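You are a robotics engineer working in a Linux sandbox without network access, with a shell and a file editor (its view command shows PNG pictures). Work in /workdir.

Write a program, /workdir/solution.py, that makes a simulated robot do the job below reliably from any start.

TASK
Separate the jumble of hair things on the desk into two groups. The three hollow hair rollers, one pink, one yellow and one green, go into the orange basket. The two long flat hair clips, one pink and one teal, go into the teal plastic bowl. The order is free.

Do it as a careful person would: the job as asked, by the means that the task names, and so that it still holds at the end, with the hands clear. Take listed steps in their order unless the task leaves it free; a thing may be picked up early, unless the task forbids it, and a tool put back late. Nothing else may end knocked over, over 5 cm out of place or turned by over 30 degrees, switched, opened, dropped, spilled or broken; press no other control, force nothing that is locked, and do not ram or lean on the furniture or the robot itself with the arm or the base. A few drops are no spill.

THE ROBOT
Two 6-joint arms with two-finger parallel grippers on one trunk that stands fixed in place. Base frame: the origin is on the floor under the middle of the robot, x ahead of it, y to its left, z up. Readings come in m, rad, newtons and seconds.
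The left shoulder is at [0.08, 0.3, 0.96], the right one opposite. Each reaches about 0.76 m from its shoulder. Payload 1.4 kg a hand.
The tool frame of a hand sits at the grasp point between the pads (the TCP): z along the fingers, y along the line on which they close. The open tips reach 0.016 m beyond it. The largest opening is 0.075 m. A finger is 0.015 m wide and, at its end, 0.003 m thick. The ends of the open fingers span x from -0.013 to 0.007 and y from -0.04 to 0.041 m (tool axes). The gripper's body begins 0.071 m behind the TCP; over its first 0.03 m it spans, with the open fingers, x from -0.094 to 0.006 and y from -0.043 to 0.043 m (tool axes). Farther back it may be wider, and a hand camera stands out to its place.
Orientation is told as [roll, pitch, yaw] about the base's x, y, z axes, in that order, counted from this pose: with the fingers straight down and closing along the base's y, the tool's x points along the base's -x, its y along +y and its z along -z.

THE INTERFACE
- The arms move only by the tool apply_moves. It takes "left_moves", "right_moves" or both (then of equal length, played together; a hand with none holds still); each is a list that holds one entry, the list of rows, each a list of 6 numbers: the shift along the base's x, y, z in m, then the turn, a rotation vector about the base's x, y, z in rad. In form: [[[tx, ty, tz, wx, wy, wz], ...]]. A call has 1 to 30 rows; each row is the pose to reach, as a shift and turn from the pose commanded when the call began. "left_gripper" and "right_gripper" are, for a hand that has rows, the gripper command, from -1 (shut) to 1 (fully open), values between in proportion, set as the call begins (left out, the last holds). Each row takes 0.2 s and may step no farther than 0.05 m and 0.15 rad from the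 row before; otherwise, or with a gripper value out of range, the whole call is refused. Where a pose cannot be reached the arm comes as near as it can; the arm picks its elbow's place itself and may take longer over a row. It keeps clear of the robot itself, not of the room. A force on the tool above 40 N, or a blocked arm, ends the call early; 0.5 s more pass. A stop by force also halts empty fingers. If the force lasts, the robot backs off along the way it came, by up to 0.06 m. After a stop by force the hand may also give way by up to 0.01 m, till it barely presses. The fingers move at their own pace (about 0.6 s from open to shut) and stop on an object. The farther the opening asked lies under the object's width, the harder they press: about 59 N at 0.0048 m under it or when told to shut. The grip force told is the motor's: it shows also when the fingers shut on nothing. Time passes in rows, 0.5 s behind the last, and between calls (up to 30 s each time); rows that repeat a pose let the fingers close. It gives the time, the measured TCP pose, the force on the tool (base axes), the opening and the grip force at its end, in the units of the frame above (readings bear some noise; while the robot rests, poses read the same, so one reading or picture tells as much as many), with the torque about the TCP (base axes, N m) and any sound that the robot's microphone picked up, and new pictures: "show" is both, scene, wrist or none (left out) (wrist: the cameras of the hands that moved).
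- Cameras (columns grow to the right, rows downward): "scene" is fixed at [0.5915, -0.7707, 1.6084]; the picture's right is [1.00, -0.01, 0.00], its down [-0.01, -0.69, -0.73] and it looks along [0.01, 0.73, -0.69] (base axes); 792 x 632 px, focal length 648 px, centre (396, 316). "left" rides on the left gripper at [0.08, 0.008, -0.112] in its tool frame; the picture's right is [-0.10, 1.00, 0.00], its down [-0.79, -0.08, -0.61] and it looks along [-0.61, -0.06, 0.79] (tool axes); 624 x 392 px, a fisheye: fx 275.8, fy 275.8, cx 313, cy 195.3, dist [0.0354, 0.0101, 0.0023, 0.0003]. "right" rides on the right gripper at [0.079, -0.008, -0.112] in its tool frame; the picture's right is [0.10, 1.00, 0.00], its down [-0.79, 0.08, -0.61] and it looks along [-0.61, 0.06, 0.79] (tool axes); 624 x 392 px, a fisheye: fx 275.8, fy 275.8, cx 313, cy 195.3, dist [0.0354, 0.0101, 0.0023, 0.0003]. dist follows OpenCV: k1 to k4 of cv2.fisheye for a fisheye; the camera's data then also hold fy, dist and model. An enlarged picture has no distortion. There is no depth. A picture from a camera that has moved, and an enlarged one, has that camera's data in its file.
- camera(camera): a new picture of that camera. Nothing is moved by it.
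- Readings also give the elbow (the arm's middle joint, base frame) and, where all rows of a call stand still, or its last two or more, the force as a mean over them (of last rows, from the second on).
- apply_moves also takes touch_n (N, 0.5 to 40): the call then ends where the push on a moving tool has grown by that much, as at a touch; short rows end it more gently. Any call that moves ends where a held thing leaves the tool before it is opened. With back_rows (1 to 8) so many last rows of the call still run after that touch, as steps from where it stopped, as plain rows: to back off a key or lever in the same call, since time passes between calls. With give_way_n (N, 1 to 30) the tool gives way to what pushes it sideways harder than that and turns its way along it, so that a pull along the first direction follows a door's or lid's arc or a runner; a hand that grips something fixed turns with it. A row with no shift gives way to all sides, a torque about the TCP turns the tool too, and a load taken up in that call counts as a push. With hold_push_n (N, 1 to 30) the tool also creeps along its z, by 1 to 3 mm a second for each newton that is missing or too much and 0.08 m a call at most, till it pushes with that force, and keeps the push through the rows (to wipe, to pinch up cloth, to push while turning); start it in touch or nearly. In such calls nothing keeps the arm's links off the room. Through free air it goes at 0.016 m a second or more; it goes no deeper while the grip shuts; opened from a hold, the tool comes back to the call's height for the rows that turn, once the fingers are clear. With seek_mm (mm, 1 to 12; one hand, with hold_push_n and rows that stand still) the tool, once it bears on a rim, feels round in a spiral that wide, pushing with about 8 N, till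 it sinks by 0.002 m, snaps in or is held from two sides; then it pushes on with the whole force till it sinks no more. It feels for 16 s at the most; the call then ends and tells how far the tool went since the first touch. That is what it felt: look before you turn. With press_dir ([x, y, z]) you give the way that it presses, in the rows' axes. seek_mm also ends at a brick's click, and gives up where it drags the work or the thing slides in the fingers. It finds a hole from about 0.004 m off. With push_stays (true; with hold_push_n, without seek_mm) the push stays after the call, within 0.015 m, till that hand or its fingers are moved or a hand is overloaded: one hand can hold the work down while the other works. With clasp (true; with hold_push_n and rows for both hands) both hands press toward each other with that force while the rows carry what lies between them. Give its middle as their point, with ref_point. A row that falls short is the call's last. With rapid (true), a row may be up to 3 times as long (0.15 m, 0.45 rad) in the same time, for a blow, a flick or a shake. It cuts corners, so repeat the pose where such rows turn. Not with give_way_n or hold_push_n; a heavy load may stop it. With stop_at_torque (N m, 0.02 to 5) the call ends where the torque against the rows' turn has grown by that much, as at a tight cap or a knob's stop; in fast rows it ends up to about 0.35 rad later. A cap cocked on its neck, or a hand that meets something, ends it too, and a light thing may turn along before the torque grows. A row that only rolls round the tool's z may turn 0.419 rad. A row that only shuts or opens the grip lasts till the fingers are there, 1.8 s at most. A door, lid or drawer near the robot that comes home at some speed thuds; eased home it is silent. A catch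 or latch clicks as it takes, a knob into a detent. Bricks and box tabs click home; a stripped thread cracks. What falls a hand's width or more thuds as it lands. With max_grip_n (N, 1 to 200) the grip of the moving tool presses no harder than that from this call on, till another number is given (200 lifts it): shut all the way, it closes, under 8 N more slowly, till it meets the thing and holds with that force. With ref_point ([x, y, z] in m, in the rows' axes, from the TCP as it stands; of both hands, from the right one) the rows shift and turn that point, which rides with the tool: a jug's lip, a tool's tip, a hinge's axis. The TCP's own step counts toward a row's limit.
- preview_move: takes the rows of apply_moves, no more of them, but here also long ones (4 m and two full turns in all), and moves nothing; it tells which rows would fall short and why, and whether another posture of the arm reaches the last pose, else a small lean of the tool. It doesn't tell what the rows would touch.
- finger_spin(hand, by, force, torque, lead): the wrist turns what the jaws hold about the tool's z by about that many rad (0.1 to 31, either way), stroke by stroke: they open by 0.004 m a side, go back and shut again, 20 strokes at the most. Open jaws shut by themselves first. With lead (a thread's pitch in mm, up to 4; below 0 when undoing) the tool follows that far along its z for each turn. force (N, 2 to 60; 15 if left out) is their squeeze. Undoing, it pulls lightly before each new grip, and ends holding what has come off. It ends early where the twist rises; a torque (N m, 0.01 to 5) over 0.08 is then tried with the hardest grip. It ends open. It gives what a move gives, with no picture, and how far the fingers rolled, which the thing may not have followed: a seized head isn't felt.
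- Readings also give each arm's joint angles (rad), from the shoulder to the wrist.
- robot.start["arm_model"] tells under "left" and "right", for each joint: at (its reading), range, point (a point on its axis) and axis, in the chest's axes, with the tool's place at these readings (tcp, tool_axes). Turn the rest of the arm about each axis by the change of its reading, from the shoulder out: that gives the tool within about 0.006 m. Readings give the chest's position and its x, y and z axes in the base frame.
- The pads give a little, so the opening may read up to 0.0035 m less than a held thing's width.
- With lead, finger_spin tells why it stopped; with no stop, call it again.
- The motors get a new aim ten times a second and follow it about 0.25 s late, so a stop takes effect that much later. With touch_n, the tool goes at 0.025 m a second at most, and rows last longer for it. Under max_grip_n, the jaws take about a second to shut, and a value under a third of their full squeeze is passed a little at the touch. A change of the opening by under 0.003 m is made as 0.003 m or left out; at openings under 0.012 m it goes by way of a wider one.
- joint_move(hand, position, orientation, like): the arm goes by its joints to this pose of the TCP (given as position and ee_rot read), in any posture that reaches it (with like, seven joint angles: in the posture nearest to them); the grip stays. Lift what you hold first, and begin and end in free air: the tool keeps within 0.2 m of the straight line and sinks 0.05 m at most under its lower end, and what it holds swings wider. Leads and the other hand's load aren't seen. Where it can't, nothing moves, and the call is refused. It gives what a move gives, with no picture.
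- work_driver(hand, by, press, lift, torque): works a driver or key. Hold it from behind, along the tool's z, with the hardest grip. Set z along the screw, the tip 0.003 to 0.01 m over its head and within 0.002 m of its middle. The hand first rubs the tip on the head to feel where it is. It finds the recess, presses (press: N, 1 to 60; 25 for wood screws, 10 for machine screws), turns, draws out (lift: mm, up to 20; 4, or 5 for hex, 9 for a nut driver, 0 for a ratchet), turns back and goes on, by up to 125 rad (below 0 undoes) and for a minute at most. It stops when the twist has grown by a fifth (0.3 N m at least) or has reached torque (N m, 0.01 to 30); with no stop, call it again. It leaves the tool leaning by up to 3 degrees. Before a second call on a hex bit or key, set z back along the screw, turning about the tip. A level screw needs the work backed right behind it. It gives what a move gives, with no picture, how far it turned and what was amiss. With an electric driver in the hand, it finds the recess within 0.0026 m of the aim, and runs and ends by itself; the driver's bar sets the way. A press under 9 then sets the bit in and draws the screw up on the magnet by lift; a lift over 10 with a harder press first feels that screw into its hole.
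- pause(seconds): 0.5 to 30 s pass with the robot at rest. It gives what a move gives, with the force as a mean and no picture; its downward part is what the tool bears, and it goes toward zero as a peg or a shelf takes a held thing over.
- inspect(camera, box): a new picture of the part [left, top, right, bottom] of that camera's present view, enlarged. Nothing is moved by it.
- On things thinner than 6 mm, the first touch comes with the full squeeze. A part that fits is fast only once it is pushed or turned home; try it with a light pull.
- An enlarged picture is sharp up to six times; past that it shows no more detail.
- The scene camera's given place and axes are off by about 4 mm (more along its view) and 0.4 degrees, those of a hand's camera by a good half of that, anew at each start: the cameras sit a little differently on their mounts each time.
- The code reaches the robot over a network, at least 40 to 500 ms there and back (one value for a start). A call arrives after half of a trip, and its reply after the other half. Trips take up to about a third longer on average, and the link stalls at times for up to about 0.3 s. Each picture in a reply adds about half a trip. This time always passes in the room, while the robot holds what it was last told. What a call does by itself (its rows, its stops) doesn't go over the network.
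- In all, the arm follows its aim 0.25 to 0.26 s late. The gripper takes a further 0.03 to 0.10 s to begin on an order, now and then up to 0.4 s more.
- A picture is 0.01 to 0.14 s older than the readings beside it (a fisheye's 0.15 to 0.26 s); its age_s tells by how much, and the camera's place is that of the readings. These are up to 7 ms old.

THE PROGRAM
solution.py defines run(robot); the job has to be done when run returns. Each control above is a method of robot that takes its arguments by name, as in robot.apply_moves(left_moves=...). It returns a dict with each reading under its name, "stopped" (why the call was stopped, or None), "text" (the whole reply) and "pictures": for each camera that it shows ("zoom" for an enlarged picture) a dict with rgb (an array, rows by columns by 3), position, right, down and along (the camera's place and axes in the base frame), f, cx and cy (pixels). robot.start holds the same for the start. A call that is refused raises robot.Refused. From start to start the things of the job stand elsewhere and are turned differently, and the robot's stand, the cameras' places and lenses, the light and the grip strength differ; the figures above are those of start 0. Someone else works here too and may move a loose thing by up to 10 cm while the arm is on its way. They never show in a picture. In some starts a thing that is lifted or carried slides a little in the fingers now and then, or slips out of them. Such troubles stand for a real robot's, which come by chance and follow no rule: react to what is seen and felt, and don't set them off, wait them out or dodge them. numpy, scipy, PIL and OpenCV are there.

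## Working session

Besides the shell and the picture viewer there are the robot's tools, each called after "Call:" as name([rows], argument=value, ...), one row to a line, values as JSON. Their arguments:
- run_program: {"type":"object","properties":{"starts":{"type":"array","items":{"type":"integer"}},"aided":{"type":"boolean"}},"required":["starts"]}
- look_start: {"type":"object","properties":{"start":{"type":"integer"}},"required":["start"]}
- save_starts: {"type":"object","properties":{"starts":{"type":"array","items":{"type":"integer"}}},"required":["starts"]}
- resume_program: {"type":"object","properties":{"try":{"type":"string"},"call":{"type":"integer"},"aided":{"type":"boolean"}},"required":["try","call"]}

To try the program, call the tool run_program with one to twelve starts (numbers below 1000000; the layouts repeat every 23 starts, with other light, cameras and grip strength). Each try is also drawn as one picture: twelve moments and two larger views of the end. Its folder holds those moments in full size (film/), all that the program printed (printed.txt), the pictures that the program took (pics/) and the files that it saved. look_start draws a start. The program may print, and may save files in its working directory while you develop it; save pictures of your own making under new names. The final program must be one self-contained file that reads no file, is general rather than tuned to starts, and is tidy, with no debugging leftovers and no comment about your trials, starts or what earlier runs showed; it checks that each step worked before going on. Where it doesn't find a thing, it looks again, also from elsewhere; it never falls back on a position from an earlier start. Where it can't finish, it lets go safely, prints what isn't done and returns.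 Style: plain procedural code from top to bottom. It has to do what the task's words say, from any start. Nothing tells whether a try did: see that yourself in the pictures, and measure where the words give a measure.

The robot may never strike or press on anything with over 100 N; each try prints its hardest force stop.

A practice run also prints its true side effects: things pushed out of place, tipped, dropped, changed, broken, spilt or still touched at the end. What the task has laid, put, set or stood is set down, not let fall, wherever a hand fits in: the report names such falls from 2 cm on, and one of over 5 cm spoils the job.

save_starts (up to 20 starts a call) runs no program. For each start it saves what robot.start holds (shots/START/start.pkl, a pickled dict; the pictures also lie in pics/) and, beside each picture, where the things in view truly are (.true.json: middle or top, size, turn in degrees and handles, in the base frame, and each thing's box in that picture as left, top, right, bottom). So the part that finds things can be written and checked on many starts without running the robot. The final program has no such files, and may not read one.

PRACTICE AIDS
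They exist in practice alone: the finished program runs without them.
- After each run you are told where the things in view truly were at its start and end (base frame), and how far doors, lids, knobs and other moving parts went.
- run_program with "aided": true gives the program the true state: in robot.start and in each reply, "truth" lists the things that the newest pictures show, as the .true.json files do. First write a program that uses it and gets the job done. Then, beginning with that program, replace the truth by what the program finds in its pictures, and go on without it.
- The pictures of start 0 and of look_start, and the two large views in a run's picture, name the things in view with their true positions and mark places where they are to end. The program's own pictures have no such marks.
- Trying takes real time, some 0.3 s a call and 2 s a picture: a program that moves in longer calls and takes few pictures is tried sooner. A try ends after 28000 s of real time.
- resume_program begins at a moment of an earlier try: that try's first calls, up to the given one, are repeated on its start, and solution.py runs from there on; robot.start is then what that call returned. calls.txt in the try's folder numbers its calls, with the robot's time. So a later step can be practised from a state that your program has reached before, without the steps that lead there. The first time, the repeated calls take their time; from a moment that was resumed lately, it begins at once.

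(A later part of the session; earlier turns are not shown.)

Call:
run_program(starts=[1000,1001,1002,1003,1004,1005,1006,1007,1008,1009,1010,1011])

```text
start 1000: the program ran to its end; ended at 351 s after 133 calls; force stops 0; side effects: none; picture: runs/026_start1000/film.png
truly, at the start (base frame, m): hair roller middle [0.553, 0.134, 0.874], turned -100.0 degrees; roller basket middle [0.584, -0.063, 0.897], turned -94.0 degrees; hair roller middle [0.498, 0.241, 0.874], turned -78.0 degrees; hair roller middle [0.668, 0.304, 0.874], turned -17.0 degrees; sectioning clip middle [0.492, -0.278, 0.847], turned -92.0 degrees; tint bowl middle [0.515, -0.415, 0.872], turned -94.0 degrees; sectioning clip middle [0.509, -0.241, 0.847], turned -92.0 degrees; sectioning clip jaw middle [0.492, -0.284, 0.854], turned to -0.0 degrees (shut 0.0, open 24.0); sectioning clip jaw middle [0.508, -0.247, 0.854], turned to -0.0 degrees (shut 0.0, open 24.0); second station desk right drawer middle [0.541, -0.398, 0.735], slid to 0.0 (shut 0.0, open 0.25); hair ties box middle [0.555, -0.562, 0.863], turned -94.0 degrees; samples box middle [0.717, -0.315, 0.914], turned -94.0 degrees; sample box middle [0.72, -0.283, 0.893], turned -94.0 degrees; samples box middle [0.713, -0.381, 0.914], turned -94.0 degrees; samples box middle [0.722, -0.249, 0.914], turned -94.0 degrees; hair pins box middle [0.73, 0.227, 0.928], turned -86.0 degrees
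truly, at the end (base frame, m): hair roller middle [0.594, -0.004, 0.878], turned -116.0 degrees; roller basket middle [0.584, -0.063, 0.897], turned -94.0 degrees; hair roller middle [0.536, -0.037, 0.878], turned -102.0 degrees; hair roller middle [0.528, -0.103, 0.878], turned -17.0 degrees; sectioning clip middle [0.517, -0.396, 0.863], turned 129.0 degrees; tint bowl middle [0.515, -0.415, 0.872], turned -94.0 degrees; sectioning clip middle [0.515, -0.414, 0.868], turned -20.0 degrees; sectioning clip jaw middle [0.513, -0.392, 0.87], turned to -0.0 degrees (shut 0.0, open 24.0); sectioning clip jaw middle [0.519, -0.415, 0.876], turned to -0.0 degrees (shut 0.0, open 24.0); hair pins box middle [0.73, 0.227, 0.928], turned -86.0 degrees; samples box middle [0.717, -0.315, 0.914], turned -94.0 degrees; samples box middle [0.722, -0.249, 0.914], turned -94.0 degrees; samples box middle [0.713, -0.381, 0.914], turned -94.0 degrees; balayage board middle [0.559, 0.602, 1.057], turned -32.0 degrees; sample box middle [0.72, -0.283, 0.893], turned -94.0 degrees; samples box middle [0.726, -0.183, 0.914], turned -94.0 degrees
truly, parts that move: sectioning clip jaw turns from 0 (shut) to 24 (open) degrees: -0 at the start, -0 to -0 on the way, -0 at the end; sectioning clip jaw turns from 0 (shut) to 24 (open) degrees: -0 at the start, -0 to -0 on the way, -0 at the end; second station desk right drawer slides from 0 (shut) to 250 (open) mm: 0 at the start, 0 to 0 on the way, 0 at the end; second station desk left drawer slides from 0 (shut) to 250 (open) mm: 0 at the start, 0 to 0 on the way, 0 at the end; sectioning clip jaw turns from 0 (shut) to 24 (open) degrees: -0 at the start, -0 to -0 on the way, -0 at the end; sectioning clip jaw turns from 0 (shut) to 24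 (open) degrees: 0 at the start, 0 to 0 on the way, -0 at the end; sectioning clip jaw turns from 0 (shut) to 24 (open) degrees: -0 at the start, -0 to -0 on the way, -0 at the end; sectioning clip jaw turns from 0 (shut) to 24 (open) degrees: -0 at the start, -0 to -0 on the way, -0 at the end

start 1001: the program ran to its end; ended at 328 s after 128 calls; force stops 0; side effects: none; picture: runs/026_start1001/film.png
truly, at the start (base frame, m): hair roller middle [0.575, 0.153, 0.874], turned -61.0 degrees; roller basket middle [0.6, -0.021, 0.897], turned -90.0 degrees; hair roller middle [0.561, 0.296, 0.874], turned 126.0 degrees; hair roller middle [0.658, 0.213, 0.874], turned 133.0 degrees; sectioning clip middle [0.523, -0.241, 0.847], turned -88.0 degrees; tint bowl middle [0.554, -0.377, 0.872], turned -90.0 degrees; sectioning clip middle [0.537, -0.203, 0.847], turned -88.0 degrees; sectioning clip jaw middle [0.523, -0.248, 0.854], turned to -0.0 degrees (shut 0.0, open 24.0); sectioning clip jaw middle [0.537, -0.21, 0.854], turned to -0.0 degrees (shut 0.0, open 24.0); second station desk right drawer middle [0.579, -0.358, 0.735], slid to 0.0 (shut 0.0, open 0.25); hair ties box middle [0.604, -0.521, 0.863], turned -90.0 degrees; hair pins box middle [0.726, 0.279, 0.928], turned -82.0 degrees; hair oil bottle middle [0.544, -0.601, 0.908], turned -90.0 degrees; second station desk left drawer middle [0.58, 0.066, 0.735], slid to 0.0 (shut 0.0, open 0.25); samples box middle [0.749, -0.329, 0.914], turned -90.0 degrees; samples box middle [0.75, -0.263, 0.914], turned -90.0 degrees
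truly, at the end (base frame, m): hair roller middle [0.61, 0.043, 0.878], turned -36.0 degrees; roller basket middle [0.6, -0.021, 0.897], turned -90.0 degrees; hair roller middle [0.555, 0.005, 0.878], turned 102.0 degrees; hair roller middle [0.547, -0.063, 0.878], turned 122.0 degrees; sectioning clip middle [0.558, -0.361, 0.862], turned -154.0 degrees; tint bowl middle [0.556, -0.377, 0.872], turned -91.0 degrees; sectioning clip middle [0.566, -0.37, 0.868], turned 28.0 degrees; sectioning clip jaw middle [0.551, -0.364, 0.867], turned to -0.0 degrees (shut 0.0, open 24.0); sectioning clip jaw middle [0.569, -0.368, 0.876], turned to -0.0 degrees (shut 0.0, open 24.0); hair pins box middle [0.726, 0.279, 0.928], turned -82.0 degrees; samples box middle [0.75, -0.263, 0.914], turned -90.0 degrees; samples box middle [0.749, -0.329, 0.914], turned -90.0 degrees; samples box middle [0.75, -0.197, 0.914], turned -90.0 degrees; hair ties box middle [0.604, -0.521, 0.863], turned -90.0 degrees; sample box middle [0.75, -0.231, 0.893], turned -90.0 degrees; balayage board middle [0.531, 0.641, 1.057], turned -28.0 degrees
truly, parts that move: sectioning clip jaw turns from 0 (shut) to 24 (open) degrees: -0 at the start, -0 to -0 on the way, -0 at the end; sectioning clip jaw turns from 0 (shut) to 24 (open) degrees: -0 at the start, -0 to -0 on the way, -0 at the end; second station desk right drawer slides from 0 (shut) to 250 (open) mm: 0 at the start, 0 to 0 on the way, 0 at the end; second station desk left drawer slides from 0 (shut) to 250 (open) mm: 0 at the start, 0 to 0 on the way, 0 at the end; sectioning clip jaw turns from 0 (shut) to 24 (open) degrees: -0 at the start, -0 to -0 on the way, -0 at the end; sectioning clip jaw turns from 0 (shut) to 24 (open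) degrees: -0 at the start, -0 to -0 on the way, -0 at the end; sectioning clip jaw turns from 0 (shut) to 24 (open) degrees: -0 at the start, -0 to -0 on the way, -0 at the end; sectioning clip jaw turns from 0 (shut) to 24 (open) degrees: -0 at the start, -0 to -0 on the way, -0 at the end

start 1002: the program ran to its end; ended at 406 s after 127 calls; force stops 0; side effects: none; picture: runs/026_start1002/film.png
truly, at the start (base frame, m): hair roller middle [0.509, 0.309, 0.874], turned 132.0 degrees; roller basket middle [0.598, 0.003, 0.897], turned -95.0 degrees; hair roller middle [0.584, 0.201, 0.874], turned 171.0 degrees; hair roller middle [0.674, 0.186, 0.874], turned -130.0 degrees; sectioning clip middle [0.501, -0.209, 0.847], turned -93.0 degrees; tint bowl middle [0.599, -0.306, 0.872], turned -98.0 degrees; sectioning clip middle [0.518, -0.172, 0.847], turned -93.0 degrees; sectioning clip jaw middle [0.5, -0.215, 0.854], turned to -0.0 degrees (shut 0.0, open 24.0); sectioning clip jaw middle [0.518, -0.179, 0.854], turned to -0.0 degrees (shut 0.0, open 24.0); second station desk right drawer middle [0.546, -0.33, 0.735], slid to 0.0 (shut 0.0, open 0.25); hair ties box middle [0.556, -0.495, 0.863], turned -95.0 degrees; hair oil bottle middle [0.489, -0.569, 0.908], turned -95.0 degrees; samples box middle [0.718, -0.317, 0.914], turned -95.0 degrees; samples box middle [0.725, -0.252, 0.914], turned -95.0 degrees; sample box middle [0.728, -0.22, 0.893], turned -95.0 degrees; samples box middle [0.731, -0.186, 0.914], turned -95.0 degrees
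truly, at the end (base frame, m): hair roller middle [0.547, 0.029, 0.878], turned 103.0 degrees; roller basket middle [0.598, 0.003, 0.897], turned -95.0 degrees; hair roller middle [0.55, -0.039, 0.878], turned -117.0 degrees; hair roller middle [0.595, 0.069, 0.878], turned -145.0 degrees; sectioning clip middle [0.605, -0.289, 0.862], turned 70.0 degrees; tint bowl middle [0.599, -0.306, 0.872], turned -97.0 degrees; sectioning clip middle [0.613, -0.303, 0.869], turned -121.0 degrees; sectioning clip jaw middle [0.61, -0.306, 0.878], turned to -0.0 degrees (shut 0.0, open 24.0); sectioning clip jaw middle [0.607, -0.285, 0.87], turned to -0.0 degrees (shut 0.0, open 24.0); samples box middle [0.718, -0.317, 0.914], turned -95.0 degrees; samples box middle [0.725, -0.252, 0.914], turned -95.0 degrees; hair ties box middle [0.556, -0.495, 0.863], turned -95.0 degrees; samples box middle [0.731, -0.186, 0.914], turned -95.0 degrees; sample box middle [0.728, -0.22, 0.893], turned -95.0 degrees; hair pins box middle [0.751, 0.29, 0.928], turned -87.0 degrees; hair oil bottle middle [0.489, -0.569, 0.908], turned -95.0 degrees
truly, parts that move: sectioning clip jaw turns from 0 (shut) to 24 (open) degrees: -0 at the start, -0 to -0 on the way, -0 at the end; sectioning clip jaw turns from 0 (shut) to 24 (open) degrees: -0 at the start, -0 to -0 on the way, -0 at the end; second station desk right drawer slides from 0 (shut) to 250 (open) mm: 0 at the start, 0 to 0 on the way, 0 at the end; second station desk left drawer slides from 0 (shut) to 250 (open) mm: 0 at the start, 0 to 0 on the way, 0 at the end; sectioning clip jaw turns from 0 (shut) to 24 (open) degrees: -0 at the start, -0 to -0 on the way, -0 at the end; sectioning clip jaw turns from 0 (shut) to 24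 (open) degrees: -0 at the start, -0 to -0 on the way, -0 at the end; sectioning clip jaw turns from 0 (shut) to 24 (open) degrees: -0 at the start, -0 to -0 on the way, -0 at the end; sectioning clip jaw turns from 0 (shut) to 24 (open) degrees: -0 at the start, -0 to -0 on the way, -0 at the end

start 1003: the program ran to its end; ended at 403 s after 138 calls; force stops 0; side effects: none; picture: runs/026_start1003/film.png
truly, at the start (base frame, m): hair roller middle [0.556, 0.123, 0.874], turned -178.0 degrees; roller basket middle [0.634, -0.058, 0.897], turned -96.0 degrees; hair roller middle [0.67, 0.12, 0.874], turned 135.0 degrees; hair roller middle [0.573, 0.328, 0.874], turned -166.0 degrees; sectioning clip middle [0.533, -0.268, 0.847], turned -94.0 degrees; tint bowl middle [0.52, -0.423, 0.872], turned -5.0 degrees; sectioning clip middle [0.551, -0.232, 0.847], turned -94.0 degrees; sectioning clip jaw middle [0.532, -0.275, 0.854], turned to -0.0 degrees (shut 0.0, open 24.0); sectioning clip jaw middle [0.55, -0.239, 0.854], turned to -0.0 degrees (shut 0.0, open 24.0); second station desk right drawer middle [0.576, -0.39, 0.735], slid to 0.0 (shut 0.0, open 0.25); hair ties box middle [0.583, -0.555, 0.863], turned -96.0 degrees; hair oil bottle middle [0.515, -0.628, 0.908], turned -96.0 degrees; samples box middle [0.756, -0.315, 0.914], turned -96.0 degrees; samples box middle [0.749, -0.38, 0.914], turned -96.0 degrees; sample box middle [0.76, -0.283, 0.893], turned -96.0 degrees; samples box middle [0.764, -0.249, 0.914], turned -96.0 degrees
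truly, at the end (base frame, m): hair roller middle [0.572, -0.074, 0.878], turned -179.0 degrees; roller basket middle [0.634, -0.058, 0.897], turned -96.0 degrees; hair roller middle [0.603, -0.01, 0.878], turned 150.0 degrees; hair roller middle [0.688, -0.028, 0.861], turned 18.0 degrees; sectioning clip middle [0.502, -0.42, 0.862], turned 137.0 degrees; tint bowl middle [0.52, -0.423, 0.872], turned -5.0 degrees; sectioning clip middle [0.517, -0.417, 0.868], turned -55.0 degrees; sectioning clip jaw middle [0.498, -0.417, 0.87], turned to -0.0 degrees (shut 0.0, open 24.0); sectioning clip jaw middle [0.518, -0.422, 0.876], turned to -0.0 degrees (shut 0.0, open 24.0); samples box middle [0.756, -0.315, 0.914], turned -96.0 degrees; samples box middle [0.764, -0.249, 0.914], turned -96.0 degrees; samples box middle [0.749, -0.38, 0.914], turned -96.0 degrees; sample box middle [0.76, -0.283, 0.893], turned -96.0 degrees; balayage board middle [0.637, 0.608, 1.057], turned -34.0 degrees; samples box middle [0.771, -0.184, 0.914], turned -96.0 degrees; hair pins box middle [0.792, 0.227, 0.928], turned -88.0 degrees
truly, parts that move: sectioning clip jaw turns from 0 (shut) to 24 (open) degrees: -0 at the start, -0 to -0 on the way, -0 at the end; sectioning clip jaw turns from 0 (shut) to 24 (open) degrees: -0 at the start, -0 to -0 on the way, -0 at the end; second station desk right drawer slides from 0 (shut) to 250 (open) mm: 0 at the start, 0 to 0 on the way, 0 at the end; second station desk left drawer slides from 0 (shut) to 250 (open) mm: 0 at the start, 0 to 0 on the way, 0 at the end; white cart top right drawer slides from 0 (shut) to 304 (open) mm: 0 at the start, 0 to 0 on the way, 0 at the end; sectioning clip jaw turns from 0 (shut) to 24 (open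) degrees: -0 at the start, -0 to -0 on the way, -0 at the end; sectioning clip jaw turns from 0 (shut) to 24 (open) degrees: -0 at the start, -0 to -0 on the way, -0 at the end; sectioning clip jaw turns from 0 (shut) to 24 (open) degrees: -0 at the start, -0 to -0 on the way, -0 at the end

start 1004: the program ran to its end; ended at 371 s after 138 calls; force stops 0; side effects: none; picture: runs/026_start1004/film.png
truly, at the start (base frame, m): hair roller middle [0.652, 0.159, 0.874], turned -156.0 degrees; roller basket middle [0.655, -0.022, 0.897], turned -95.0 degrees; hair roller middle [0.635, 0.332, 0.874], turned 33.0 degrees; hair roller middle [0.742, 0.321, 0.874], turned -4.0 degrees; sectioning clip middle [0.561, -0.235, 0.847], turned -92.0 degrees; tint bowl middle [0.582, -0.373, 0.872], turned -95.0 degrees; sectioning clip middle [0.578, -0.199, 0.847], turned -92.0 degrees; sectioning clip jaw middle [0.56, -0.242, 0.854], turned to -0.0 degrees (shut 0.0, open 24.0); sectioning clip jaw middle [0.577, -0.205, 0.854], turned to -0.0 degrees (shut 0.0, open 24.0); second station desk right drawer middle [0.608, -0.356, 0.735], slid to 0.0 (shut 0.0, open 0.25); hair ties box middle [0.621, -0.521, 0.863], turned -95.0 degrees; hair oil bottle middle [0.554, -0.596, 0.908], turned -95.0 degrees; second station desk left drawer middle [0.641, 0.066, 0.735], slid to 0.0 (shut 0.0, open 0.25); samples box middle [0.78, -0.341, 0.914], turned -95.0 degrees; samples box middle [0.785, -0.275, 0.914], turned -95.0 degrees; sample box middle [0.788, -0.243, 0.893], turned -95.0 degrees
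truly, at the end (base frame, m): hair roller middle [0.61, -0.062, 0.878], turned -98.0 degrees; roller basket middle [0.655, -0.022, 0.897], turned -95.0 degrees; hair roller middle [0.606, 0.003, 0.878], turned 3.0 degrees; hair roller middle [0.654, 0.046, 0.878], turned -53.0 degrees; sectioning clip middle [0.586, -0.354, 0.864], turned 68.0 degrees; tint bowl middle [0.582, -0.371, 0.872], turned -95.0 degrees; sectioning clip middle [0.572, -0.369, 0.871], turned -51.0 degrees; sectioning clip jaw middle [0.571, -0.376, 0.877], turned to -0.0 degrees (shut 0.0, open 24.0); sectioning clip jaw middle [0.591, -0.35, 0.871], turned to -0.0 degrees (shut 0.0, open 24.0); hair ties box middle [0.621, -0.521, 0.863], turned -95.0 degrees; hair oil bottle middle [0.554, -0.596, 0.908], turned -95.0 degrees; samples box middle [0.78, -0.341, 0.914], turned -95.0 degrees; samples box middle [0.785, -0.275, 0.914], turned -95.0 degrees; second station desk right drawer middle [0.608, -0.356, 0.735], slid to 0.0 (shut 0.0, open 0.25); hair pins box middle [0.803, 0.267, 0.928], turned -87.0 degrees; samples box middle [0.791, -0.209, 0.914], turned -95.0 degrees
truly, parts that move: sectioning clip jaw turns from 0 (shut) to 24 (open) degrees: -0 at the start, -0 to -0 on the way, -0 at the end; sectioning clip jaw turns from 0 (shut) to 24 (open) degrees: -0 at the start, -0 to -0 on the way, -0 at the end; second station desk right drawer slides from 0 (shut) to 250 (open) mm: 0 at the start, 0 to 0 on the way, 0 at the end; second station desk left drawer slides from 0 (shut) to 250 (open) mm: 0 at the start, 0 to 0 on the way, 0 at the end; sectioning clip jaw turns from 0 (shut) to 24 (open) degrees: -0 at the start, -0 to -0 on the way, -0 at the end; sectioning clip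 jaw turns from 0 (shut) to 24 (open) degrees: -0 at the start, -0 to -0 on the way, -0 at the end; sectioning clip jaw turns from 0 (shut) to 24 (open) degrees: -0 at the start, -0 to -0 on the way, -0 at the end; sectioning clip jaw turns from 0 (shut) to 24 (open) degrees: -0 at the start, -0 to -0 on the way, -0 at the end

start 1005: the program ran to its end; ended at 386 s after 132 calls; force stops 0; side effects: none; picture: runs/026_start1005/film.png
truly, at the start (base frame, m): hair roller middle [0.623, 0.226, 0.874], turned -97.0 degrees; roller basket middle [0.641, 0.031, 0.897], turned -94.0 degrees; hair roller middle [0.682, 0.275, 0.874], turned -87.0 degrees; hair roller middle [0.687, 0.2, 0.874], turned 128.0 degrees; sectioning clip middle [0.549, -0.183, 0.847], turned -92.0 degrees; tint bowl middle [0.571, -0.321, 0.872], turned -94.0 degrees; sectioning clip middle [0.566, -0.146, 0.847], turned -92.0 degrees; sectioning clip jaw middle [0.549, -0.189, 0.854], turned to -0.0 degrees (shut 0.0, open 24.0); sectioning clip jaw middle [0.565, -0.153, 0.854], turned to -0.0 degrees (shut 0.0, open 24.0); second station desk right drawer middle [0.597, -0.303, 0.735], slid to 0.0 (shut 0.0, open 0.25); hair ties box middle [0.611, -0.468, 0.863], turned -94.0 degrees; hair oil bottle middle [0.546, -0.543, 0.908], turned -94.0 degrees; second station desk left drawer middle [0.627, 0.12, 0.735], slid to 0.0 (shut 0.0, open 0.25); samples box middle [0.769, -0.286, 0.914], turned -94.0 degrees; hair gel bottle middle [0.707, -0.525, 0.898], turned -94.0 degrees; samples box middle [0.774, -0.22, 0.914], turned -94.0 degrees
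truly, at the end (base frame, m): hair roller middle [0.63, 0.092, 0.878], turned -88.0 degrees; roller basket middle [0.641, 0.031, 0.897], turned -94.0 degrees; hair roller middle [0.58, 0.044, 0.878], turned -103.0 degrees; hair roller middle [0.601, -0.017, 0.878], turned -160.0 degrees; sectioning clip middle [0.571, -0.302, 0.862], turned 72.0 degrees; tint bowl middle [0.571, -0.321, 0.872], turned -94.0 degrees; sectioning clip middle [0.557, -0.314, 0.87], turned -71.0 degrees; sectioning clip jaw middle [0.556, -0.319, 0.878], turned to -0.0 degrees (shut 0.0, open 24.0); sectioning clip jaw middle [0.573, -0.297, 0.87], turned to -0.0 degrees (shut 0.0, open 24.0); hair ties box middle [0.611, -0.468, 0.863], turned -94.0 degrees; hair oil bottle middle [0.546, -0.543, 0.908], turned -94.0 degrees; samples box middle [0.769, -0.286, 0.914], turned -94.0 degrees; samples box middle [0.774, -0.22, 0.914], turned -94.0 degrees; second station desk right drawer middle [0.597, -0.303, 0.735], slid to 0.0 (shut 0.0, open 0.25); hair pins box middle [0.787, 0.322, 0.928], turned -86.0 degrees; samples box middle [0.779, -0.155, 0.914], turned -94.0 degrees
truly, parts that move: sectioning clip jaw turns from 0 (shut) to 24 (open) degrees: -0 at the start, -0 to -0 on the way, -0 at the end; sectioning clip jaw turns from 0 (shut) to 24 (open) degrees: -0 at the start, -0 to -0 on the way, -0 at the end; second station desk right drawer slides from 0 (shut) to 250 (open) mm: 0 at the start, 0 to 0 on the way, 0 at the end; second station desk left drawer slides from 0 (shut) to 250 (open) mm: 0 at the start, 0 to 0 on the way, 0 at the end; sectioning clip jaw turns from 0 (shut) to 24 (open) degrees: 0 at the start, 0 to 0 on the way, 0 at the end; sectioning clip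 jaw turns from 0 (shut) to 24 (open) degrees: 0 at the start, 0 to 0 on the way, 0 at the end; sectioning clip jaw turns from 0 (shut) to 24 (open) degrees: -0 at the start, -0 to -0 on the way, -0 at the end; sectioning clip jaw turns from 0 (shut) to 24 (open) degrees: 0 at the start, 0 to 0 on the way, 0 at the end

start 1006: the program ran to its end; ended at 363 s after 136 calls; force stops 0; side effects: none; picture: runs/026_start1006/film.png
truly, at the start (base frame, m): hair roller middle [0.616, 0.281, 0.874], turned -154.0 degrees; roller basket middle [0.604, -0.004, 0.897], turned -95.0 degrees; hair roller middle [0.509, 0.284, 0.874], turned -122.0 degrees; hair roller middle [0.523, 0.356, 0.874], turned 35.0 degrees; sectioning clip middle [0.507, -0.216, 0.847], turned -93.0 degrees; tint bowl middle [0.527, -0.355, 0.872], turned -95.0 degrees; sectioning clip middle [0.525, -0.18, 0.847], turned -93.0 degrees; sectioning clip jaw middle [0.507, -0.223, 0.854], turned to -0.0 degrees (shut 0.0, open 24.0); sectioning clip jaw middle [0.524, -0.187, 0.854], turned to -0.0 degrees (shut 0.0, open 24.0); second station desk right drawer middle [0.553, -0.338, 0.735], slid to 0.0 (shut 0.0, open 0.25); hair ties box middle [0.564, -0.502, 0.863], turned -95.0 degrees; hair oil bottle middle [0.497, -0.577, 0.908], turned -95.0 degrees; second station desk left drawer middle [0.591, 0.084, 0.735], slid to 0.0 (shut 0.0, open 0.25); samples box middle [0.726, -0.324, 0.914], turned -95.0 degrees; samples box middle [0.731, -0.258, 0.914], turned -95.0 degrees; sample box middle [0.734, -0.227, 0.893], turned -95.0 degrees
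truly, at the end (base frame, m): hair roller middle [0.549, 0.02, 0.878], turned 160.0 degrees; roller basket middle [0.604, -0.004, 0.897], turned -95.0 degrees; hair roller middle [0.609, 0.06, 0.878], turned -169.0 degrees; hair roller middle [0.554, -0.05, 0.878], turned 23.0 degrees; sectioning clip middle [0.61, -0.349, 0.867], turned -178.0 degrees; tint bowl middle [0.604, -0.353, 0.872], turned -94.0 degrees; sectioning clip jaw middle [0.601, -0.349, 0.871], turned to -0.0 degrees (shut 0.0, open 24.0); sectioning clip jaw middle [0.613, -0.335, 0.87], turned to -0.0 degrees (shut 0.0, open 24.0); samples box middle [0.726, -0.324, 0.914], turned -95.0 degrees; samples box middle [0.731, -0.258, 0.914], turned -95.0 degrees; hair ties box middle [0.564, -0.502, 0.863], turned -95.0 degrees; samples box middle [0.737, -0.193, 0.914], turned -95.0 degrees; hair pins box middle [0.755, 0.284, 0.928], turned -87.0 degrees; sample box middle [0.734, -0.227, 0.893], turned -95.0 degrees; hair oil bottle middle [0.497, -0.577, 0.908], turned -95.0 degrees; samples box middle [0.743, -0.127, 0.914], turned -95.0 degrees
truly, parts that move: sectioning clip jaw turns from 0 (shut) to 24 (open) degrees: -0 at the start, -0 to -0 on the way, -0 at the end; sectioning clip jaw turns from 0 (shut) to 24 (open) degrees: -0 at the start, -0 to -0 on the way, -0 at the end; second station desk right drawer slides from 0 (shut) to 250 (open) mm: 0 at the start, 0 to 0 on the way, 0 at the end; second station desk left drawer slides from 0 (shut) to 250 (open) mm: 0 at the start, 0 to 0 on the way, 0 at the end; sectioning clip jaw turns from 0 (shut) to 24 (open) degrees: -0 at the start, -0 to -0 on the way, -0 at the end; sectioning clip jaw turns from 0 (shut) to 24 (open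) degrees: 0 at the start, 0 to 0 on the way, -0 at the end; sectioning clip jaw turns from 0 (shut) to 24 (open) degrees: 0 at the start, 0 to 0 on the way, 0 at the end; sectioning clip jaw turns from 0 (shut) to 24 (open) degrees: 0 at the start, 0 to 0 on the way, -0 at the end

start 1007: the program ran to its end; ended at 337 s after 127 calls; force stops 0; side effects: none; picture: runs/026_start1007/film.png
truly, at the start (base frame, m): hair roller middle [0.605, 0.105, 0.874], turned -135.0 degrees; roller basket middle [0.603, -0.086, 0.897], turned -94.0 degrees; hair roller middle [0.521, 0.207, 0.874], turned 145.0 degrees; hair roller middle [0.663, 0.221, 0.874], turned 69.0 degrees; sectioning clip middle [0.509, -0.3, 0.847], turned -92.0 degrees; tint bowl middle [0.531, -0.438, 0.872], turned -94.0 degrees; sectioning clip middle [0.526, -0.263, 0.847], turned -92.0 degrees; sectioning clip jaw middle [0.509, -0.307, 0.854], turned to -0.0 degrees (shut 0.0, open 24.0); sectioning clip jaw middle [0.525, -0.27, 0.854], turned to -0.0 degrees (shut 0.0, open 24.0); second station desk right drawer middle [0.556, -0.421, 0.735], slid to 0.0 (shut 0.0, open 0.25); hair ties box middle [0.569, -0.585, 0.863], turned -94.0 degrees; sample box middle [0.736, -0.307, 0.893], turned -94.0 degrees; samples box middle [0.734, -0.339, 0.914], turned -94.0 degrees; balayage board middle [0.582, 0.579, 1.057], turned -32.0 degrees; samples box middle [0.739, -0.273, 0.914], turned -94.0 degrees; samples box middle [0.729, -0.405, 0.914], turned -94.0 degrees
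truly, at the end (base frame, m): hair roller middle [0.611, -0.023, 0.878], turned -122.0 degrees; roller basket middle [0.603, -0.086, 0.897], turned -94.0 degrees; hair roller middle [0.557, -0.064, 0.878], turned 123.0 degrees; hair roller middle [0.553, -0.133, 0.878], turned 63.0 degrees; sectioning clip middle [0.531, -0.417, 0.863], turned 90.0 degrees; tint bowl middle [0.531, -0.435, 0.872], turned -93.0 degrees; sectioning clip middle [0.522, -0.433, 0.87], turned -43.0 degrees; sectioning clip jaw middle [0.534, -0.412, 0.87], turned to -0.0 degrees (shut 0.0, open 24.0); sectioning clip jaw middle [0.523, -0.441, 0.876], turned to -0.0 degrees (shut 0.0, open 24.0); balayage board middle [0.582, 0.579, 1.057], turned -32.0 degrees; samples box middle [0.739, -0.273, 0.914], turned -94.0 degrees; samples box middle [0.734, -0.339, 0.914], turned -94.0 degrees; hair pins box middle [0.75, 0.203, 0.928], turned -86.0 degrees; samples box middle [0.744, -0.207, 0.914], turned -94.0 degrees; sample box middle [0.736, -0.307, 0.893], turned -94.0 degrees; samples box middle [0.729, -0.405, 0.914], turned -94.0 degrees
truly, parts that move: sectioning clip jaw turns from 0 (shut) to 24 (open) degrees: -0 at the start, -0 to -0 on the way, -0 at the end; sectioning clip jaw turns from 0 (shut) to 24 (open) degrees: -0 at the start, -0 to -0 on the way, -0 at the end; second station desk right drawer slides from 0 (shut) to 250 (open) mm: 0 at the start, 0 to 0 on the way, 0 at the end; second station desk left drawer slides from 0 (shut) to 250 (open) mm: 0 at the start, 0 to 0 on the way, 0 at the end; sectioning clip jaw turns from 0 (shut) to 24 (open) degrees: -0 at the start, -0 to -0 on the way, -0 at the end; sectioning clip jaw turns from 0 (shut) to 24 (open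) degrees: -0 at the start, -0 to -0 on the way, -0 at the end; sectioning clip jaw turns from 0 (shut) to 24 (open) degrees: -0 at the start, -0 to -0 on the way, -0 at the end; sectioning clip jaw turns from 0 (shut) to 24 (open) degrees: -0 at the start, -0 to -0 on the way, -0 at the end

start 1008: the program ran to its end; ended at 362 s after 135 calls; force stops 0; side effects: none; picture: runs/026_start1008/film.png
truly, at the start (base frame, m): hair roller middle [0.606, 0.299, 0.874], turned -116.0 degrees; roller basket middle [0.581, 0.094, 0.897], turned -86.0 degrees; hair roller middle [0.521, 0.266, 0.874], turned -100.0 degrees; hair roller middle [0.543, 0.481, 0.874], turned 49.0 degrees; sectioning clip middle [0.52, -0.131, 0.847], turned -84.0 degrees; tint bowl middle [0.561, -0.265, 0.872], turned -86.0 degrees; sectioning clip middle [0.531, -0.093, 0.847], turned -84.0 degrees; sectioning clip jaw middle [0.52, -0.138, 0.854], turned to -0.0 degrees (shut 0.0, open 24.0); sectioning clip jaw middle [0.531, -0.099, 0.854], turned to -0.0 degrees (shut 0.0, open 24.0); second station desk right drawer middle [0.584, -0.244, 0.735], slid to 0.0 (shut 0.0, open 0.25); second station desk left drawer middle [0.554, 0.179, 0.735], slid to 0.0 (shut 0.0, open 0.25); hair ties box middle [0.622, -0.405, 0.863], turned -86.0 degrees; hair oil bottle middle [0.567, -0.489, 0.908], turned -86.0 degrees; hair pins box middle [0.684, 0.402, 0.928], turned -78.0 degrees; hair gel bottle middle [0.725, -0.447, 0.898], turned -86.0 degrees; samples box middle [0.752, -0.203, 0.914], turned -86.0 degrees
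truly, at the end (base frame, m): hair roller middle [0.527, 0.106, 0.878], turned -126.0 degrees; roller basket middle [0.581, 0.093, 0.897], turned -86.0 degrees; hair roller middle [0.58, 0.149, 0.878], turned -87.0 degrees; hair roller middle [0.539, 0.043, 0.878], turned 38.0 degrees; sectioning clip middle [0.56, -0.246, 0.863], turned 106.0 degrees; tint bowl middle [0.561, -0.264, 0.872], turned -86.0 degrees; sectioning clip middle [0.554, -0.262, 0.87], turned -35.0 degrees; sectioning clip jaw middle [0.556, -0.267, 0.877], turned to -0.0 degrees (shut 0.0, open 24.0); sectioning clip jaw middle [0.56, -0.24, 0.871], turned to -0.0 degrees (shut 0.0, open 24.0); hair pins box middle [0.684, 0.402, 0.928], turned -78.0 degrees; hair oil bottle middle [0.567, -0.489, 0.908], turned -86.0 degrees; hair ties box middle [0.622, -0.405, 0.863], turned -86.0 degrees; samples box middle [0.752, -0.203, 0.914], turned -86.0 degrees; samples box middle [0.748, -0.137, 0.914], turned -86.0 degrees; second station desk right drawer middle [0.584, -0.244, 0.735], slid to 0.0 (shut 0.0, open 0.25); second station desk left drawer middle [0.554, 0.179, 0.735], slid to 0.0 (shut 0.0, open 0.25)
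truly, parts that move: sectioning clip jaw turns from 0 (shut) to 24 (open) degrees: -0 at the start, -0 to -0 on the way, -0 at the end; sectioning clip jaw turns from 0 (shut) to 24 (open) degrees: -0 at the start, -0 to -0 on the way, -0 at the end; second station desk right drawer slides from 0 (shut) to 250 (open) mm: 0 at the start, 0 to 0 on the way, 0 at the end; second station desk left drawer slides from 0 (shut) to 250 (open) mm: 0 at the start, 0 to 0 on the way, 0 at the end; white cart top right drawer slides from 0 (shut) to 304 (open) mm: 0 at the start, 0 to 0 on the way, 0 at the end; sectioning clip jaw turns from 0 (shut) to 24 (open) degrees: -0 at the start, -0 to -0 on the way, -0 at the end; sectioning clip jaw turns from 0 (shut) to 24 (open) degrees: -0 at the start, -0 to -0 on the way, -0 at the end; sectioning clip jaw turns from 0 (shut) to 24 (open) degrees: -0 at the start, -0 to -0 on the way, -0 at the end

start 1009: the program ran to its end; ended at 358 s after 130 calls; force stops 0; side effects: none; picture: runs/026_start1009/film.png
truly, at the start (base frame, m): hair roller middle [0.503, 0.209, 0.874], turned 119.0 degrees; roller basket middle [0.615, -0.008, 0.897], turned -87.0 degrees; hair roller middle [0.515, 0.277, 0.874], turned 11.0 degrees; hair roller middle [0.579, 0.314, 0.874], turned -47.0 degrees; sectioning clip middle [0.548, -0.232, 0.847], turned -85.0 degrees; tint bowl middle [0.587, -0.366, 0.872], turned -87.0 degrees; sectioning clip middle [0.561, -0.194, 0.847], turned -85.0 degrees; sectioning clip jaw middle [0.549, -0.239, 0.854], turned to -0.0 degrees (shut 0.0, open 24.0); sectioning clip jaw middle [0.561, -0.2, 0.854], turned to -0.0 degrees (shut 0.0, open 24.0); second station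 desk right drawer middle [0.61, -0.346, 0.735], slid to 0.0 (shut 0.0, open 0.25); hair ties box middle [0.644, -0.508, 0.863], turned -87.0 degrees; second station desk left drawer middle [0.59, 0.077, 0.735], slid to 0.0 (shut 0.0, open 0.25); hair pins box middle [0.726, 0.297, 0.928], turned -79.0 degrees; hair oil bottle middle [0.588, -0.59, 0.908], turned -87.0 degrees; balayage board middle [0.513, 0.649, 1.057], turned -25.0 degrees; samples box middle [0.779, -0.309, 0.914], turned -87.0 degrees
truly, at the end (base frame, m): hair roller middle [0.57, -0.044, 0.878], turned 118.0 degrees; roller basket middle [0.615, -0.008, 0.897], turned -87.0 degrees; hair roller middle [0.571, 0.021, 0.878], turned 23.0 degrees; hair roller middle [0.631, 0.05, 0.878], turned -87.0 degrees; sectioning clip middle [0.592, -0.351, 0.862], turned -74.0 degrees; tint bowl middle [0.587, -0.366, 0.872], turned -87.0 degrees; sectioning clip middle [0.573, -0.341, 0.869], turned 69.0 degrees; sectioning clip jaw middle [0.574, -0.337, 0.877], turned to -0.0 degrees (shut 0.0, open 24.0); sectioning clip jaw middle [0.593, -0.356, 0.87], turned to -0.0 degrees (shut 0.0, open 24.0); hair pins box middle [0.726, 0.297, 0.928], turned -79.0 degrees; balayage board middle [0.513, 0.649, 1.057], turned -25.0 degrees; samples box middle [0.776, -0.243, 0.914], turned -87.0 degrees; samples box middle [0.779, -0.309, 0.914], turned -87.0 degrees; hair ties box middle [0.644, -0.508, 0.863], turned -87.0 degrees; samples box middle [0.773, -0.177, 0.914], turned -87.0 degrees; second station desk right drawer middle [0.61, -0.346, 0.735], slid to 0.0 (shut 0.0, open 0.25)
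truly, parts that move: sectioning clip jaw turns from 0 (shut) to 24 (open) degrees: -0 at the start, -0 to -0 on the way, -0 at the end; sectioning clip jaw turns from 0 (shut) to 24 (open) degrees: -0 at the start, -0 to -0 on the way, -0 at the end; second station desk right drawer slides from 0 (shut) to 250 (open) mm: 0 at the start, 0 to 0 on the way, 0 at the end; second station desk left drawer slides from 0 (shut) to 250 (open) mm: 0 at the start, 0 to 0 on the way, 0 at the end; sectioning clip jaw turns from 0 (shut) to 24 (open) degrees: -0 at the start, -0 to -0 on the way, -0 at the end; sectioning clip jaw turns from 0 (shut) to 24 (open) degrees: 0 at the start, 0 to 0 on the way, -0 at the end; sectioning clip jaw turns from 0 (shut) to 24 (open) degrees: 0 at the start, 0 to 0 on the way, 0 at the end; sectioning clip jaw turns from 0 (shut) to 24 (open) degrees: 0 at the start, 0 to 0 on the way, 0 at the end

start 1010: the program ran to its end; ended at 358 s after 134 calls; force stops 0; side effects: none; picture: runs/026_start1010/film.png
truly, at the start (base frame, m): hair roller middle [0.598, 0.344, 0.874], turned 4.0 degrees; roller basket middle [0.629, 0.148, 0.897], turned -84.0 degrees; hair roller middle [0.523, 0.424, 0.874], turned -39.0 degrees; hair roller middle [0.646, 0.461, 0.874], turned 82.0 degrees; sectioning clip middle [0.574, -0.078, 0.847], turned -82.0 degrees; tint bowl middle [0.619, -0.21, 0.872], turned -84.0 degrees; sectioning clip middle [0.584, -0.039, 0.847], turned -82.0 degrees; second station desk left drawer middle [0.6, 0.233, 0.735], slid to 0.0 (shut 0.0, open 0.25); hair oil bottle middle [0.632, -0.434, 0.908], turned -84.0 degrees; sectioning clip jaw middle [0.575, -0.085, 0.854], turned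 to -0.0 degrees (shut 0.0, open 24.0); hair ties box middle [0.683, -0.349, 0.863], turned -84.0 degrees; second station desk right drawer middle [0.642, -0.189, 0.735], slid to 0.0 (shut 0.0, open 0.25); sectioning clip jaw middle [0.585, -0.046, 0.854], turned to -0.0 degrees (shut 0.0, open 24.0); hair pins box middle [0.724, 0.459, 0.928], turned -76.0 degrees; hair gel bottle middle [0.788, -0.389, 0.898], turned -84.0 degrees; neck duster middle [0.593, -0.659, 0.947], turned -84.0 degrees
truly, at the end (base frame, m): hair roller middle [0.616, 0.211, 0.878], turned 13.0 degrees; roller basket middle [0.629, 0.148, 0.897], turned -84.0 degrees; hair roller middle [0.57, 0.158, 0.878], turned -69.0 degrees; hair roller middle [0.594, 0.094, 0.878], turned 89.0 degrees; sectioning clip middle [0.621, -0.191, 0.862], turned -69.0 degrees; tint bowl middle [0.617, -0.207, 0.872], turned -82.0 degrees; sectioning clip middle [0.606, -0.189, 0.866], turned 99.0 degrees; sectioning clip jaw middle [0.608, -0.183, 0.874], turned to -0.0 degrees (shut 0.0, open 24.0); sectioning clip jaw middle [0.623, -0.196, 0.87], turned to -0.0 degrees (shut 0.0, open 24.0); hair oil bottle middle [0.632, -0.434, 0.908], turned -84.0 degrees; hair ties box middle [0.683, -0.349, 0.863], turned -84.0 degrees; hair pins box middle [0.724, 0.459, 0.928], turned -76.0 degrees; second station desk left drawer middle [0.6, 0.233, 0.735], slid to 0.0 (shut 0.0, open 0.25); second station desk right drawer middle [0.642, -0.189, 0.735], slid to 0.0 (shut 0.0, open 0.25); hair gel bottle middle [0.788, -0.389, 0.898], turned -84.0 degrees; samples box middle [0.809, -0.143, 0.914], turned -84.0 degrees
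truly, parts that move: second station desk left drawer slides from 0 (shut) to 250 (open) mm: 0 at the start, 0 to 0 on the way, 0 at the end; sectioning clip jaw turns from 0 (shut) to 24 (open) degrees: -0 at the start, -0 to -0 on the way, -0 at the end; second station desk right drawer slides from 0 (shut) to 250 (open) mm: 0 at the start, 0 to 0 on the way, 0 at the end; sectioning clip jaw turns from 0 (shut) to 24 (open) degrees: -0 at the start, -0 to -0 on the way, -0 at the end; sectioning clip jaw turns from 0 (shut) to 24 (open) degrees: -0 at the start, -0 to -0 on the way, -0 at the end; sectioning clip jaw turns from 0 (shut) to 24 (open) degrees: -0 at the start, -0 to -0 on the way, -0 at the end; sectioning clip jaw turns from 0 (shut) to 24 (open) degrees: 0.1 at the start, 0.1 to 0.1 on the way, 0.1 at the end; sectioning clip jaw turns from 0 (shut) to 24 (open) degrees: 0.2 at the start, 0.2 to 0.2 on the way, 0.2 at the end

start 1011: the program ran to its end; ended at 412 s after 134 calls; force stops 0; side effects: none; picture: runs/026_start1011/film.png
truly, at the start (base frame, m): hair roller middle [0.651, 0.234, 0.874], turned -108.0 degrees; roller basket middle [0.607, 0.011, 0.897], turned -91.0 degrees; hair roller middle [0.572, 0.217, 0.874], turned -69.0 degrees; hair roller middle [0.672, 0.308, 0.874], turned 135.0 degrees; sectioning clip middle [0.525, -0.207, 0.847], turned -89.0 degrees; tint bowl middle [0.553, -0.343, 0.872], turned -91.0 degrees; sectioning clip middle [0.539, -0.169, 0.847], turned -89.0 degrees; sectioning clip jaw middle [0.525, -0.214, 0.854], turned to -0.0 degrees (shut 0.0, open 24.0); sectioning clip jaw middle [0.539, -0.176, 0.854], turned to -0.0 degrees (shut 0.0, open 24.0); second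 station desk right drawer middle [0.578, -0.325, 0.735], slid to 0.0 (shut 0.0, open 0.25); hair ties box middle [0.6, -0.489, 0.863], turned -91.0 degrees; hair oil bottle middle [0.538, -0.567, 0.908], turned -91.0 degrees; second station desk left drawer middle [0.588, 0.099, 0.735], slid to 0.0 (shut 0.0, open 0.25); hair pins box middle [0.739, 0.308, 0.928], turned -83.0 degrees; samples box middle [0.75, -0.3, 0.914], turned -91.0 degrees; samples box middle [0.751, -0.234, 0.914], turned -91.0 degrees
truly, at the end (base frame, m): hair roller middle [0.556, 0.033, 0.878], turned -126.0 degrees; roller basket middle [0.608, 0.011, 0.897], turned -92.0 degrees; hair roller middle [0.607, 0.072, 0.878], turned -90.0 degrees; hair roller middle [0.558, -0.035, 0.878], turned 119.0 degrees; sectioning clip middle [0.643, -0.288, 0.865], turned 87.0 degrees; tint bowl middle [0.642, -0.305, 0.872], turned -91.0 degrees; sectioning clip middle [0.633, -0.304, 0.87], turned -45.0 degrees; sectioning clip jaw middle [0.633, -0.31, 0.877], turned to -0.0 degrees (shut 0.0, open 24.0); sectioning clip jaw middle [0.641, -0.282, 0.871], turned to -0.0 degrees (shut 0.0, open 24.0); hair pins box middle [0.739, 0.308, 0.928], turned -83.0 degrees; hair ties box middle [0.6, -0.489, 0.863], turned -91.0 degrees; samples box middle [0.75, -0.3, 0.914], turned -91.0 degrees; samples box middle [0.751, -0.234, 0.914], turned -91.0 degrees; hair oil bottle middle [0.538, -0.567, 0.908], turned -91.0 degrees; samples box middle [0.753, -0.168, 0.914], turned -91.0 degrees; sample box middle [0.752, -0.202, 0.893], turned -91.0 degrees
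truly, parts that move: sectioning clip jaw turns from 0 (shut) to 24 (open) degrees: -0 at the start, -0 to -0 on the way, -0 at the end; sectioning clip jaw turns from 0 (shut) to 24 (open) degrees: -0 at the start, -0 to -0 on the way, -0 at the end; second station desk right drawer slides from 0 (shut) to 250 (open) mm: 0 at the start, 0 to 0 on the way, 0 at the end; second station desk left drawer slides from 0 (shut) to 250 (open) mm: 0 at the start, 0 to 0 on the way, 0 at the end; sectioning clip jaw turns from 0 (shut) to 24 (open) degrees: -0 at the start, -0 to -0 on the way, -0 at the end; sectioning clip jaw turns from 0 (shut) to 24 (open) degrees: -0 at the start, -0 to -0 on the way, -0 at the end; sectioning clip jaw turns from 0 (shut) to 24 (open) degrees: -0 at the start, -0 to -0 on the way, -0 at the end; sectioning clip jaw turns from 0 (shut) to 24 (open) degrees: -0 at the start, -0 to -0 on the way, -0 at the end
```

```bash
cd /workdir && cat runs/026_*/printed.txt | head; for d in runs/026_*; do cmp -s $d/solution.py solution.py || echo differs $d; done; cat > dev/ends.py <<'EOF'
import sys,glob,json,cv2,numpy as np
def proj(j,p):
    d=np.array(p)-j['position']; return np.array([j['cx']+j['f']*(d@j['right'])/(d@j['along']), j['cy']+j['f']*(d@j['down'])/(d@j['along'])])
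def crop(f,label,w=260,h=330):
    im=cv2.imread(f); x,y=400-w//2,170
    c=im[y:y+h,x:x+w].copy(); cv2.putText(c,label,(3,14),0,0.5,(0,255,255),2); return c
T=[crop(sorted(glob.glob(d+'/pics/*_scene.png'))[-1],d.split('start')[1]) for d in sorted(glob.glob('runs/%s_*'%sys.argv[1]))]
while len(T)%6: T.append(T[0]*0)
cv2.imwrite('dev/m1.png',np.vstack([np.hstack(T[i:i+6]) for i in range(0,len(T),6)]))
R=[]
for s in sys.argv[2:]:
    F=sorted(glob.glob('runs/%s_start%s/pics/*_scene.png'%(sys.argv[1],s))); c=[]
    for f in F:
        h=cv2.cvtColor(cv2.imread(f),cv2.COLOR_BGR2HSV); m=((h[...,0]>80)&(h[...,0]<97)&(h[...,1]>90)&(h[...,2]>90)).astype(np.uint8); m[:300]=0; m[:,:280]=0; m[:,560:]=0
        n,_,st,ce=cv2.connectedComponentsWithStats(m); k=1+st[1:,4].argmax(); c.append(st[k,0]+st[k,2])
    i=int(np.abs(np.diff(c)).argmax()); print(s,c)
    R+=[crop(F[k],s+' '+F[k].split('/')[-1][:3]) for k in (i,i+1,i+2)]
if R: cv2.imwrite('dev/m2.png',np.hstack(R))
EOF
python3 dev/ends.py 026 1006 1011
```

```text
Traceback (most recent call last):
  File "/workdir/dev/ends.py", line 15, in <module>
    n,_,st,ce=cv2.connectedComponentsWithStats(m); k=1+st[1:,4].argmax(); c.append(st[k,0]+st[k,2])
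                                                       ~~~~~~~~~~~~~~~^^
ValueError: attempt to get argmax of an empty sequence
```

View /workdir/dev/m1.png

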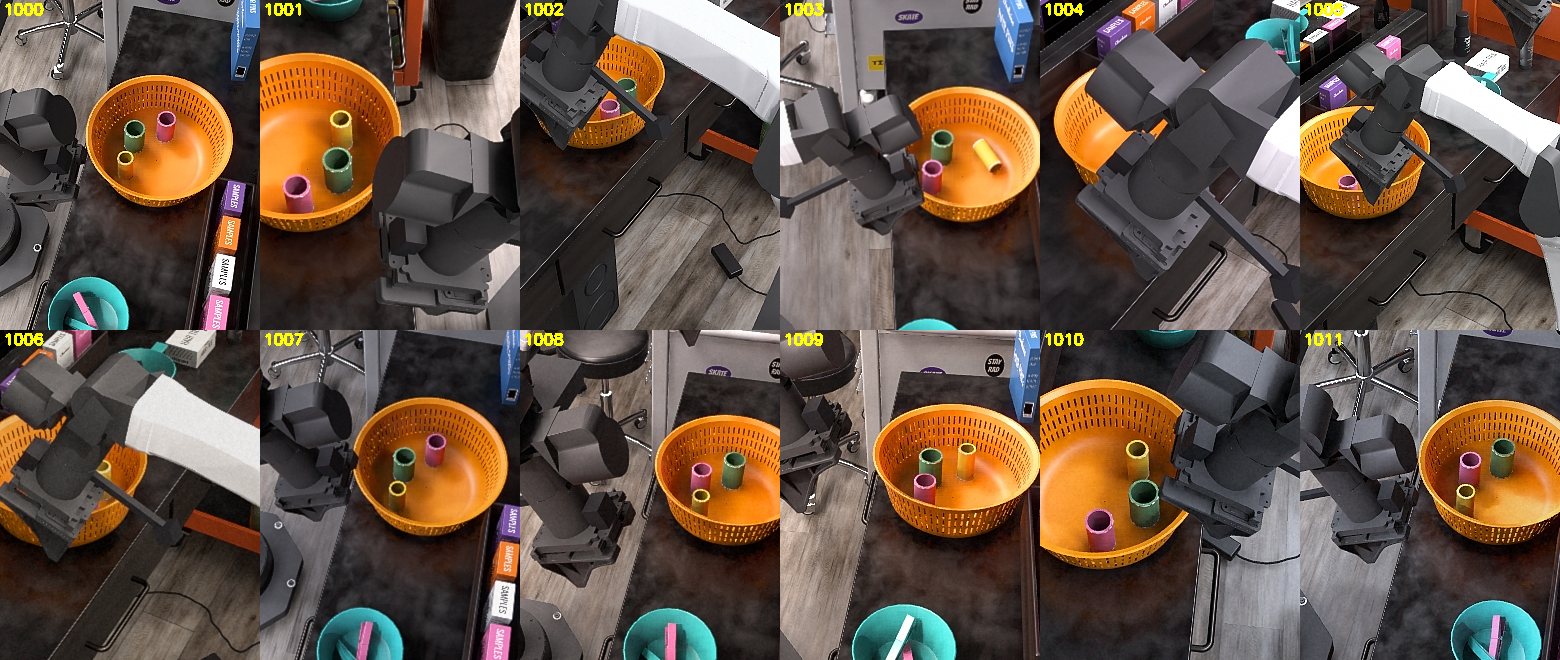

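View /workdir/dev/m2.png

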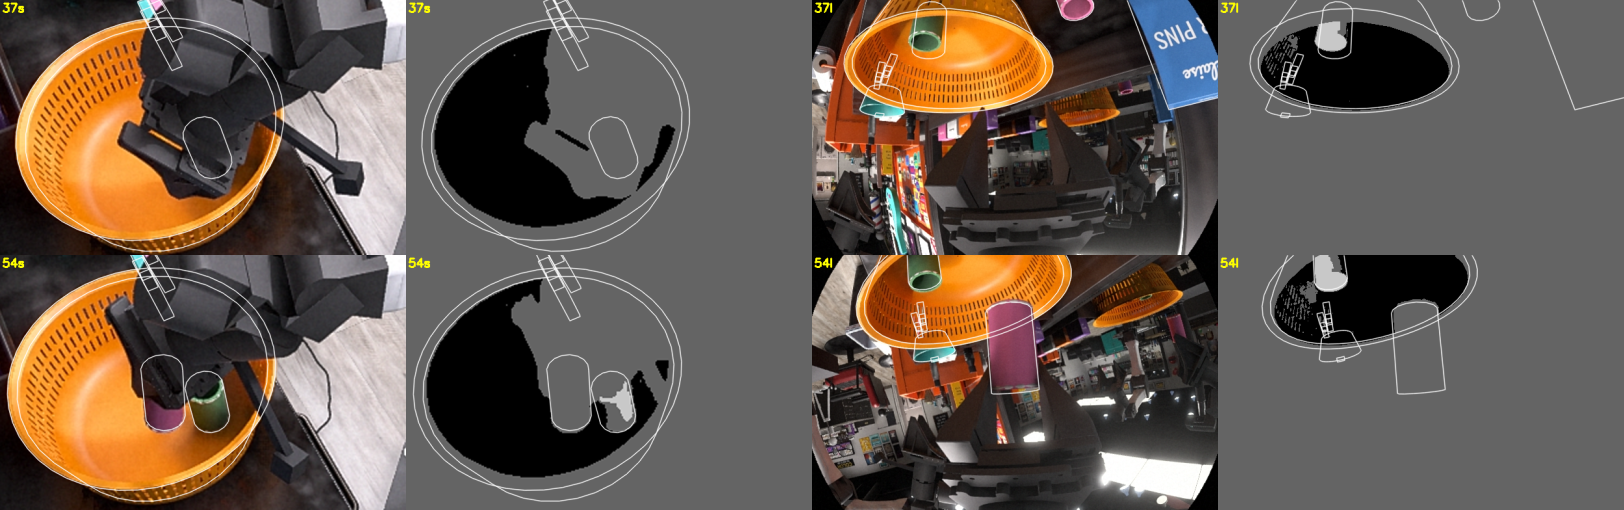

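```bash
cd /workdir && cat > dev/ends.py <<'EOF'
import sys,glob,cv2,numpy as np
def tile(f,label,size=(390,245),box=None):
    im=cv2.imread(f)
    if box: im=im[box[1]:box[3],box[0]:box[2]]
    c=cv2.resize(im,size,interpolation=cv2.INTER_AREA); cv2.putText(c,label,(3,14),0,0.5,(0,255,255),2); return c
T=[tile(sorted(glob.glob(d+'/pics/*_right.png'))[-1],d.split('start')[1],(400,170),(40,0,600,238)) for d in sorted(glob.glob('runs/%s_*'%sys.argv[1]))]
while len(T)%4: T.append(T[0]*0)
cv2.imwrite('dev/m1.png',np.vstack([np.hstack(T[i:i+4]) for i in range(0,len(T),4)]))
R=[]
for s in sys.argv[2:]:
    d='runs/%s_start%s/pics/'%(sys.argv[1],s); num=lambda c:[f.split('/')[-1][:3] for f in sorted(glob.glob(d+'*_%s.png'%c))]
    A=num('scene'); first=[n for n in num('right') if n not in num('left')][0]; i=A.index(first)
    R.append(np.hstack([tile(d+A[k]+'_scene.png',s+' '+A[k],(396,316)) for k in (i-1,i,i+1,i+2)]))
if R: cv2.imwrite('dev/m2.png',np.vstack(R))
EOF
python3 dev/ends.py 026 1006 1011
```

```text
(no output)
```

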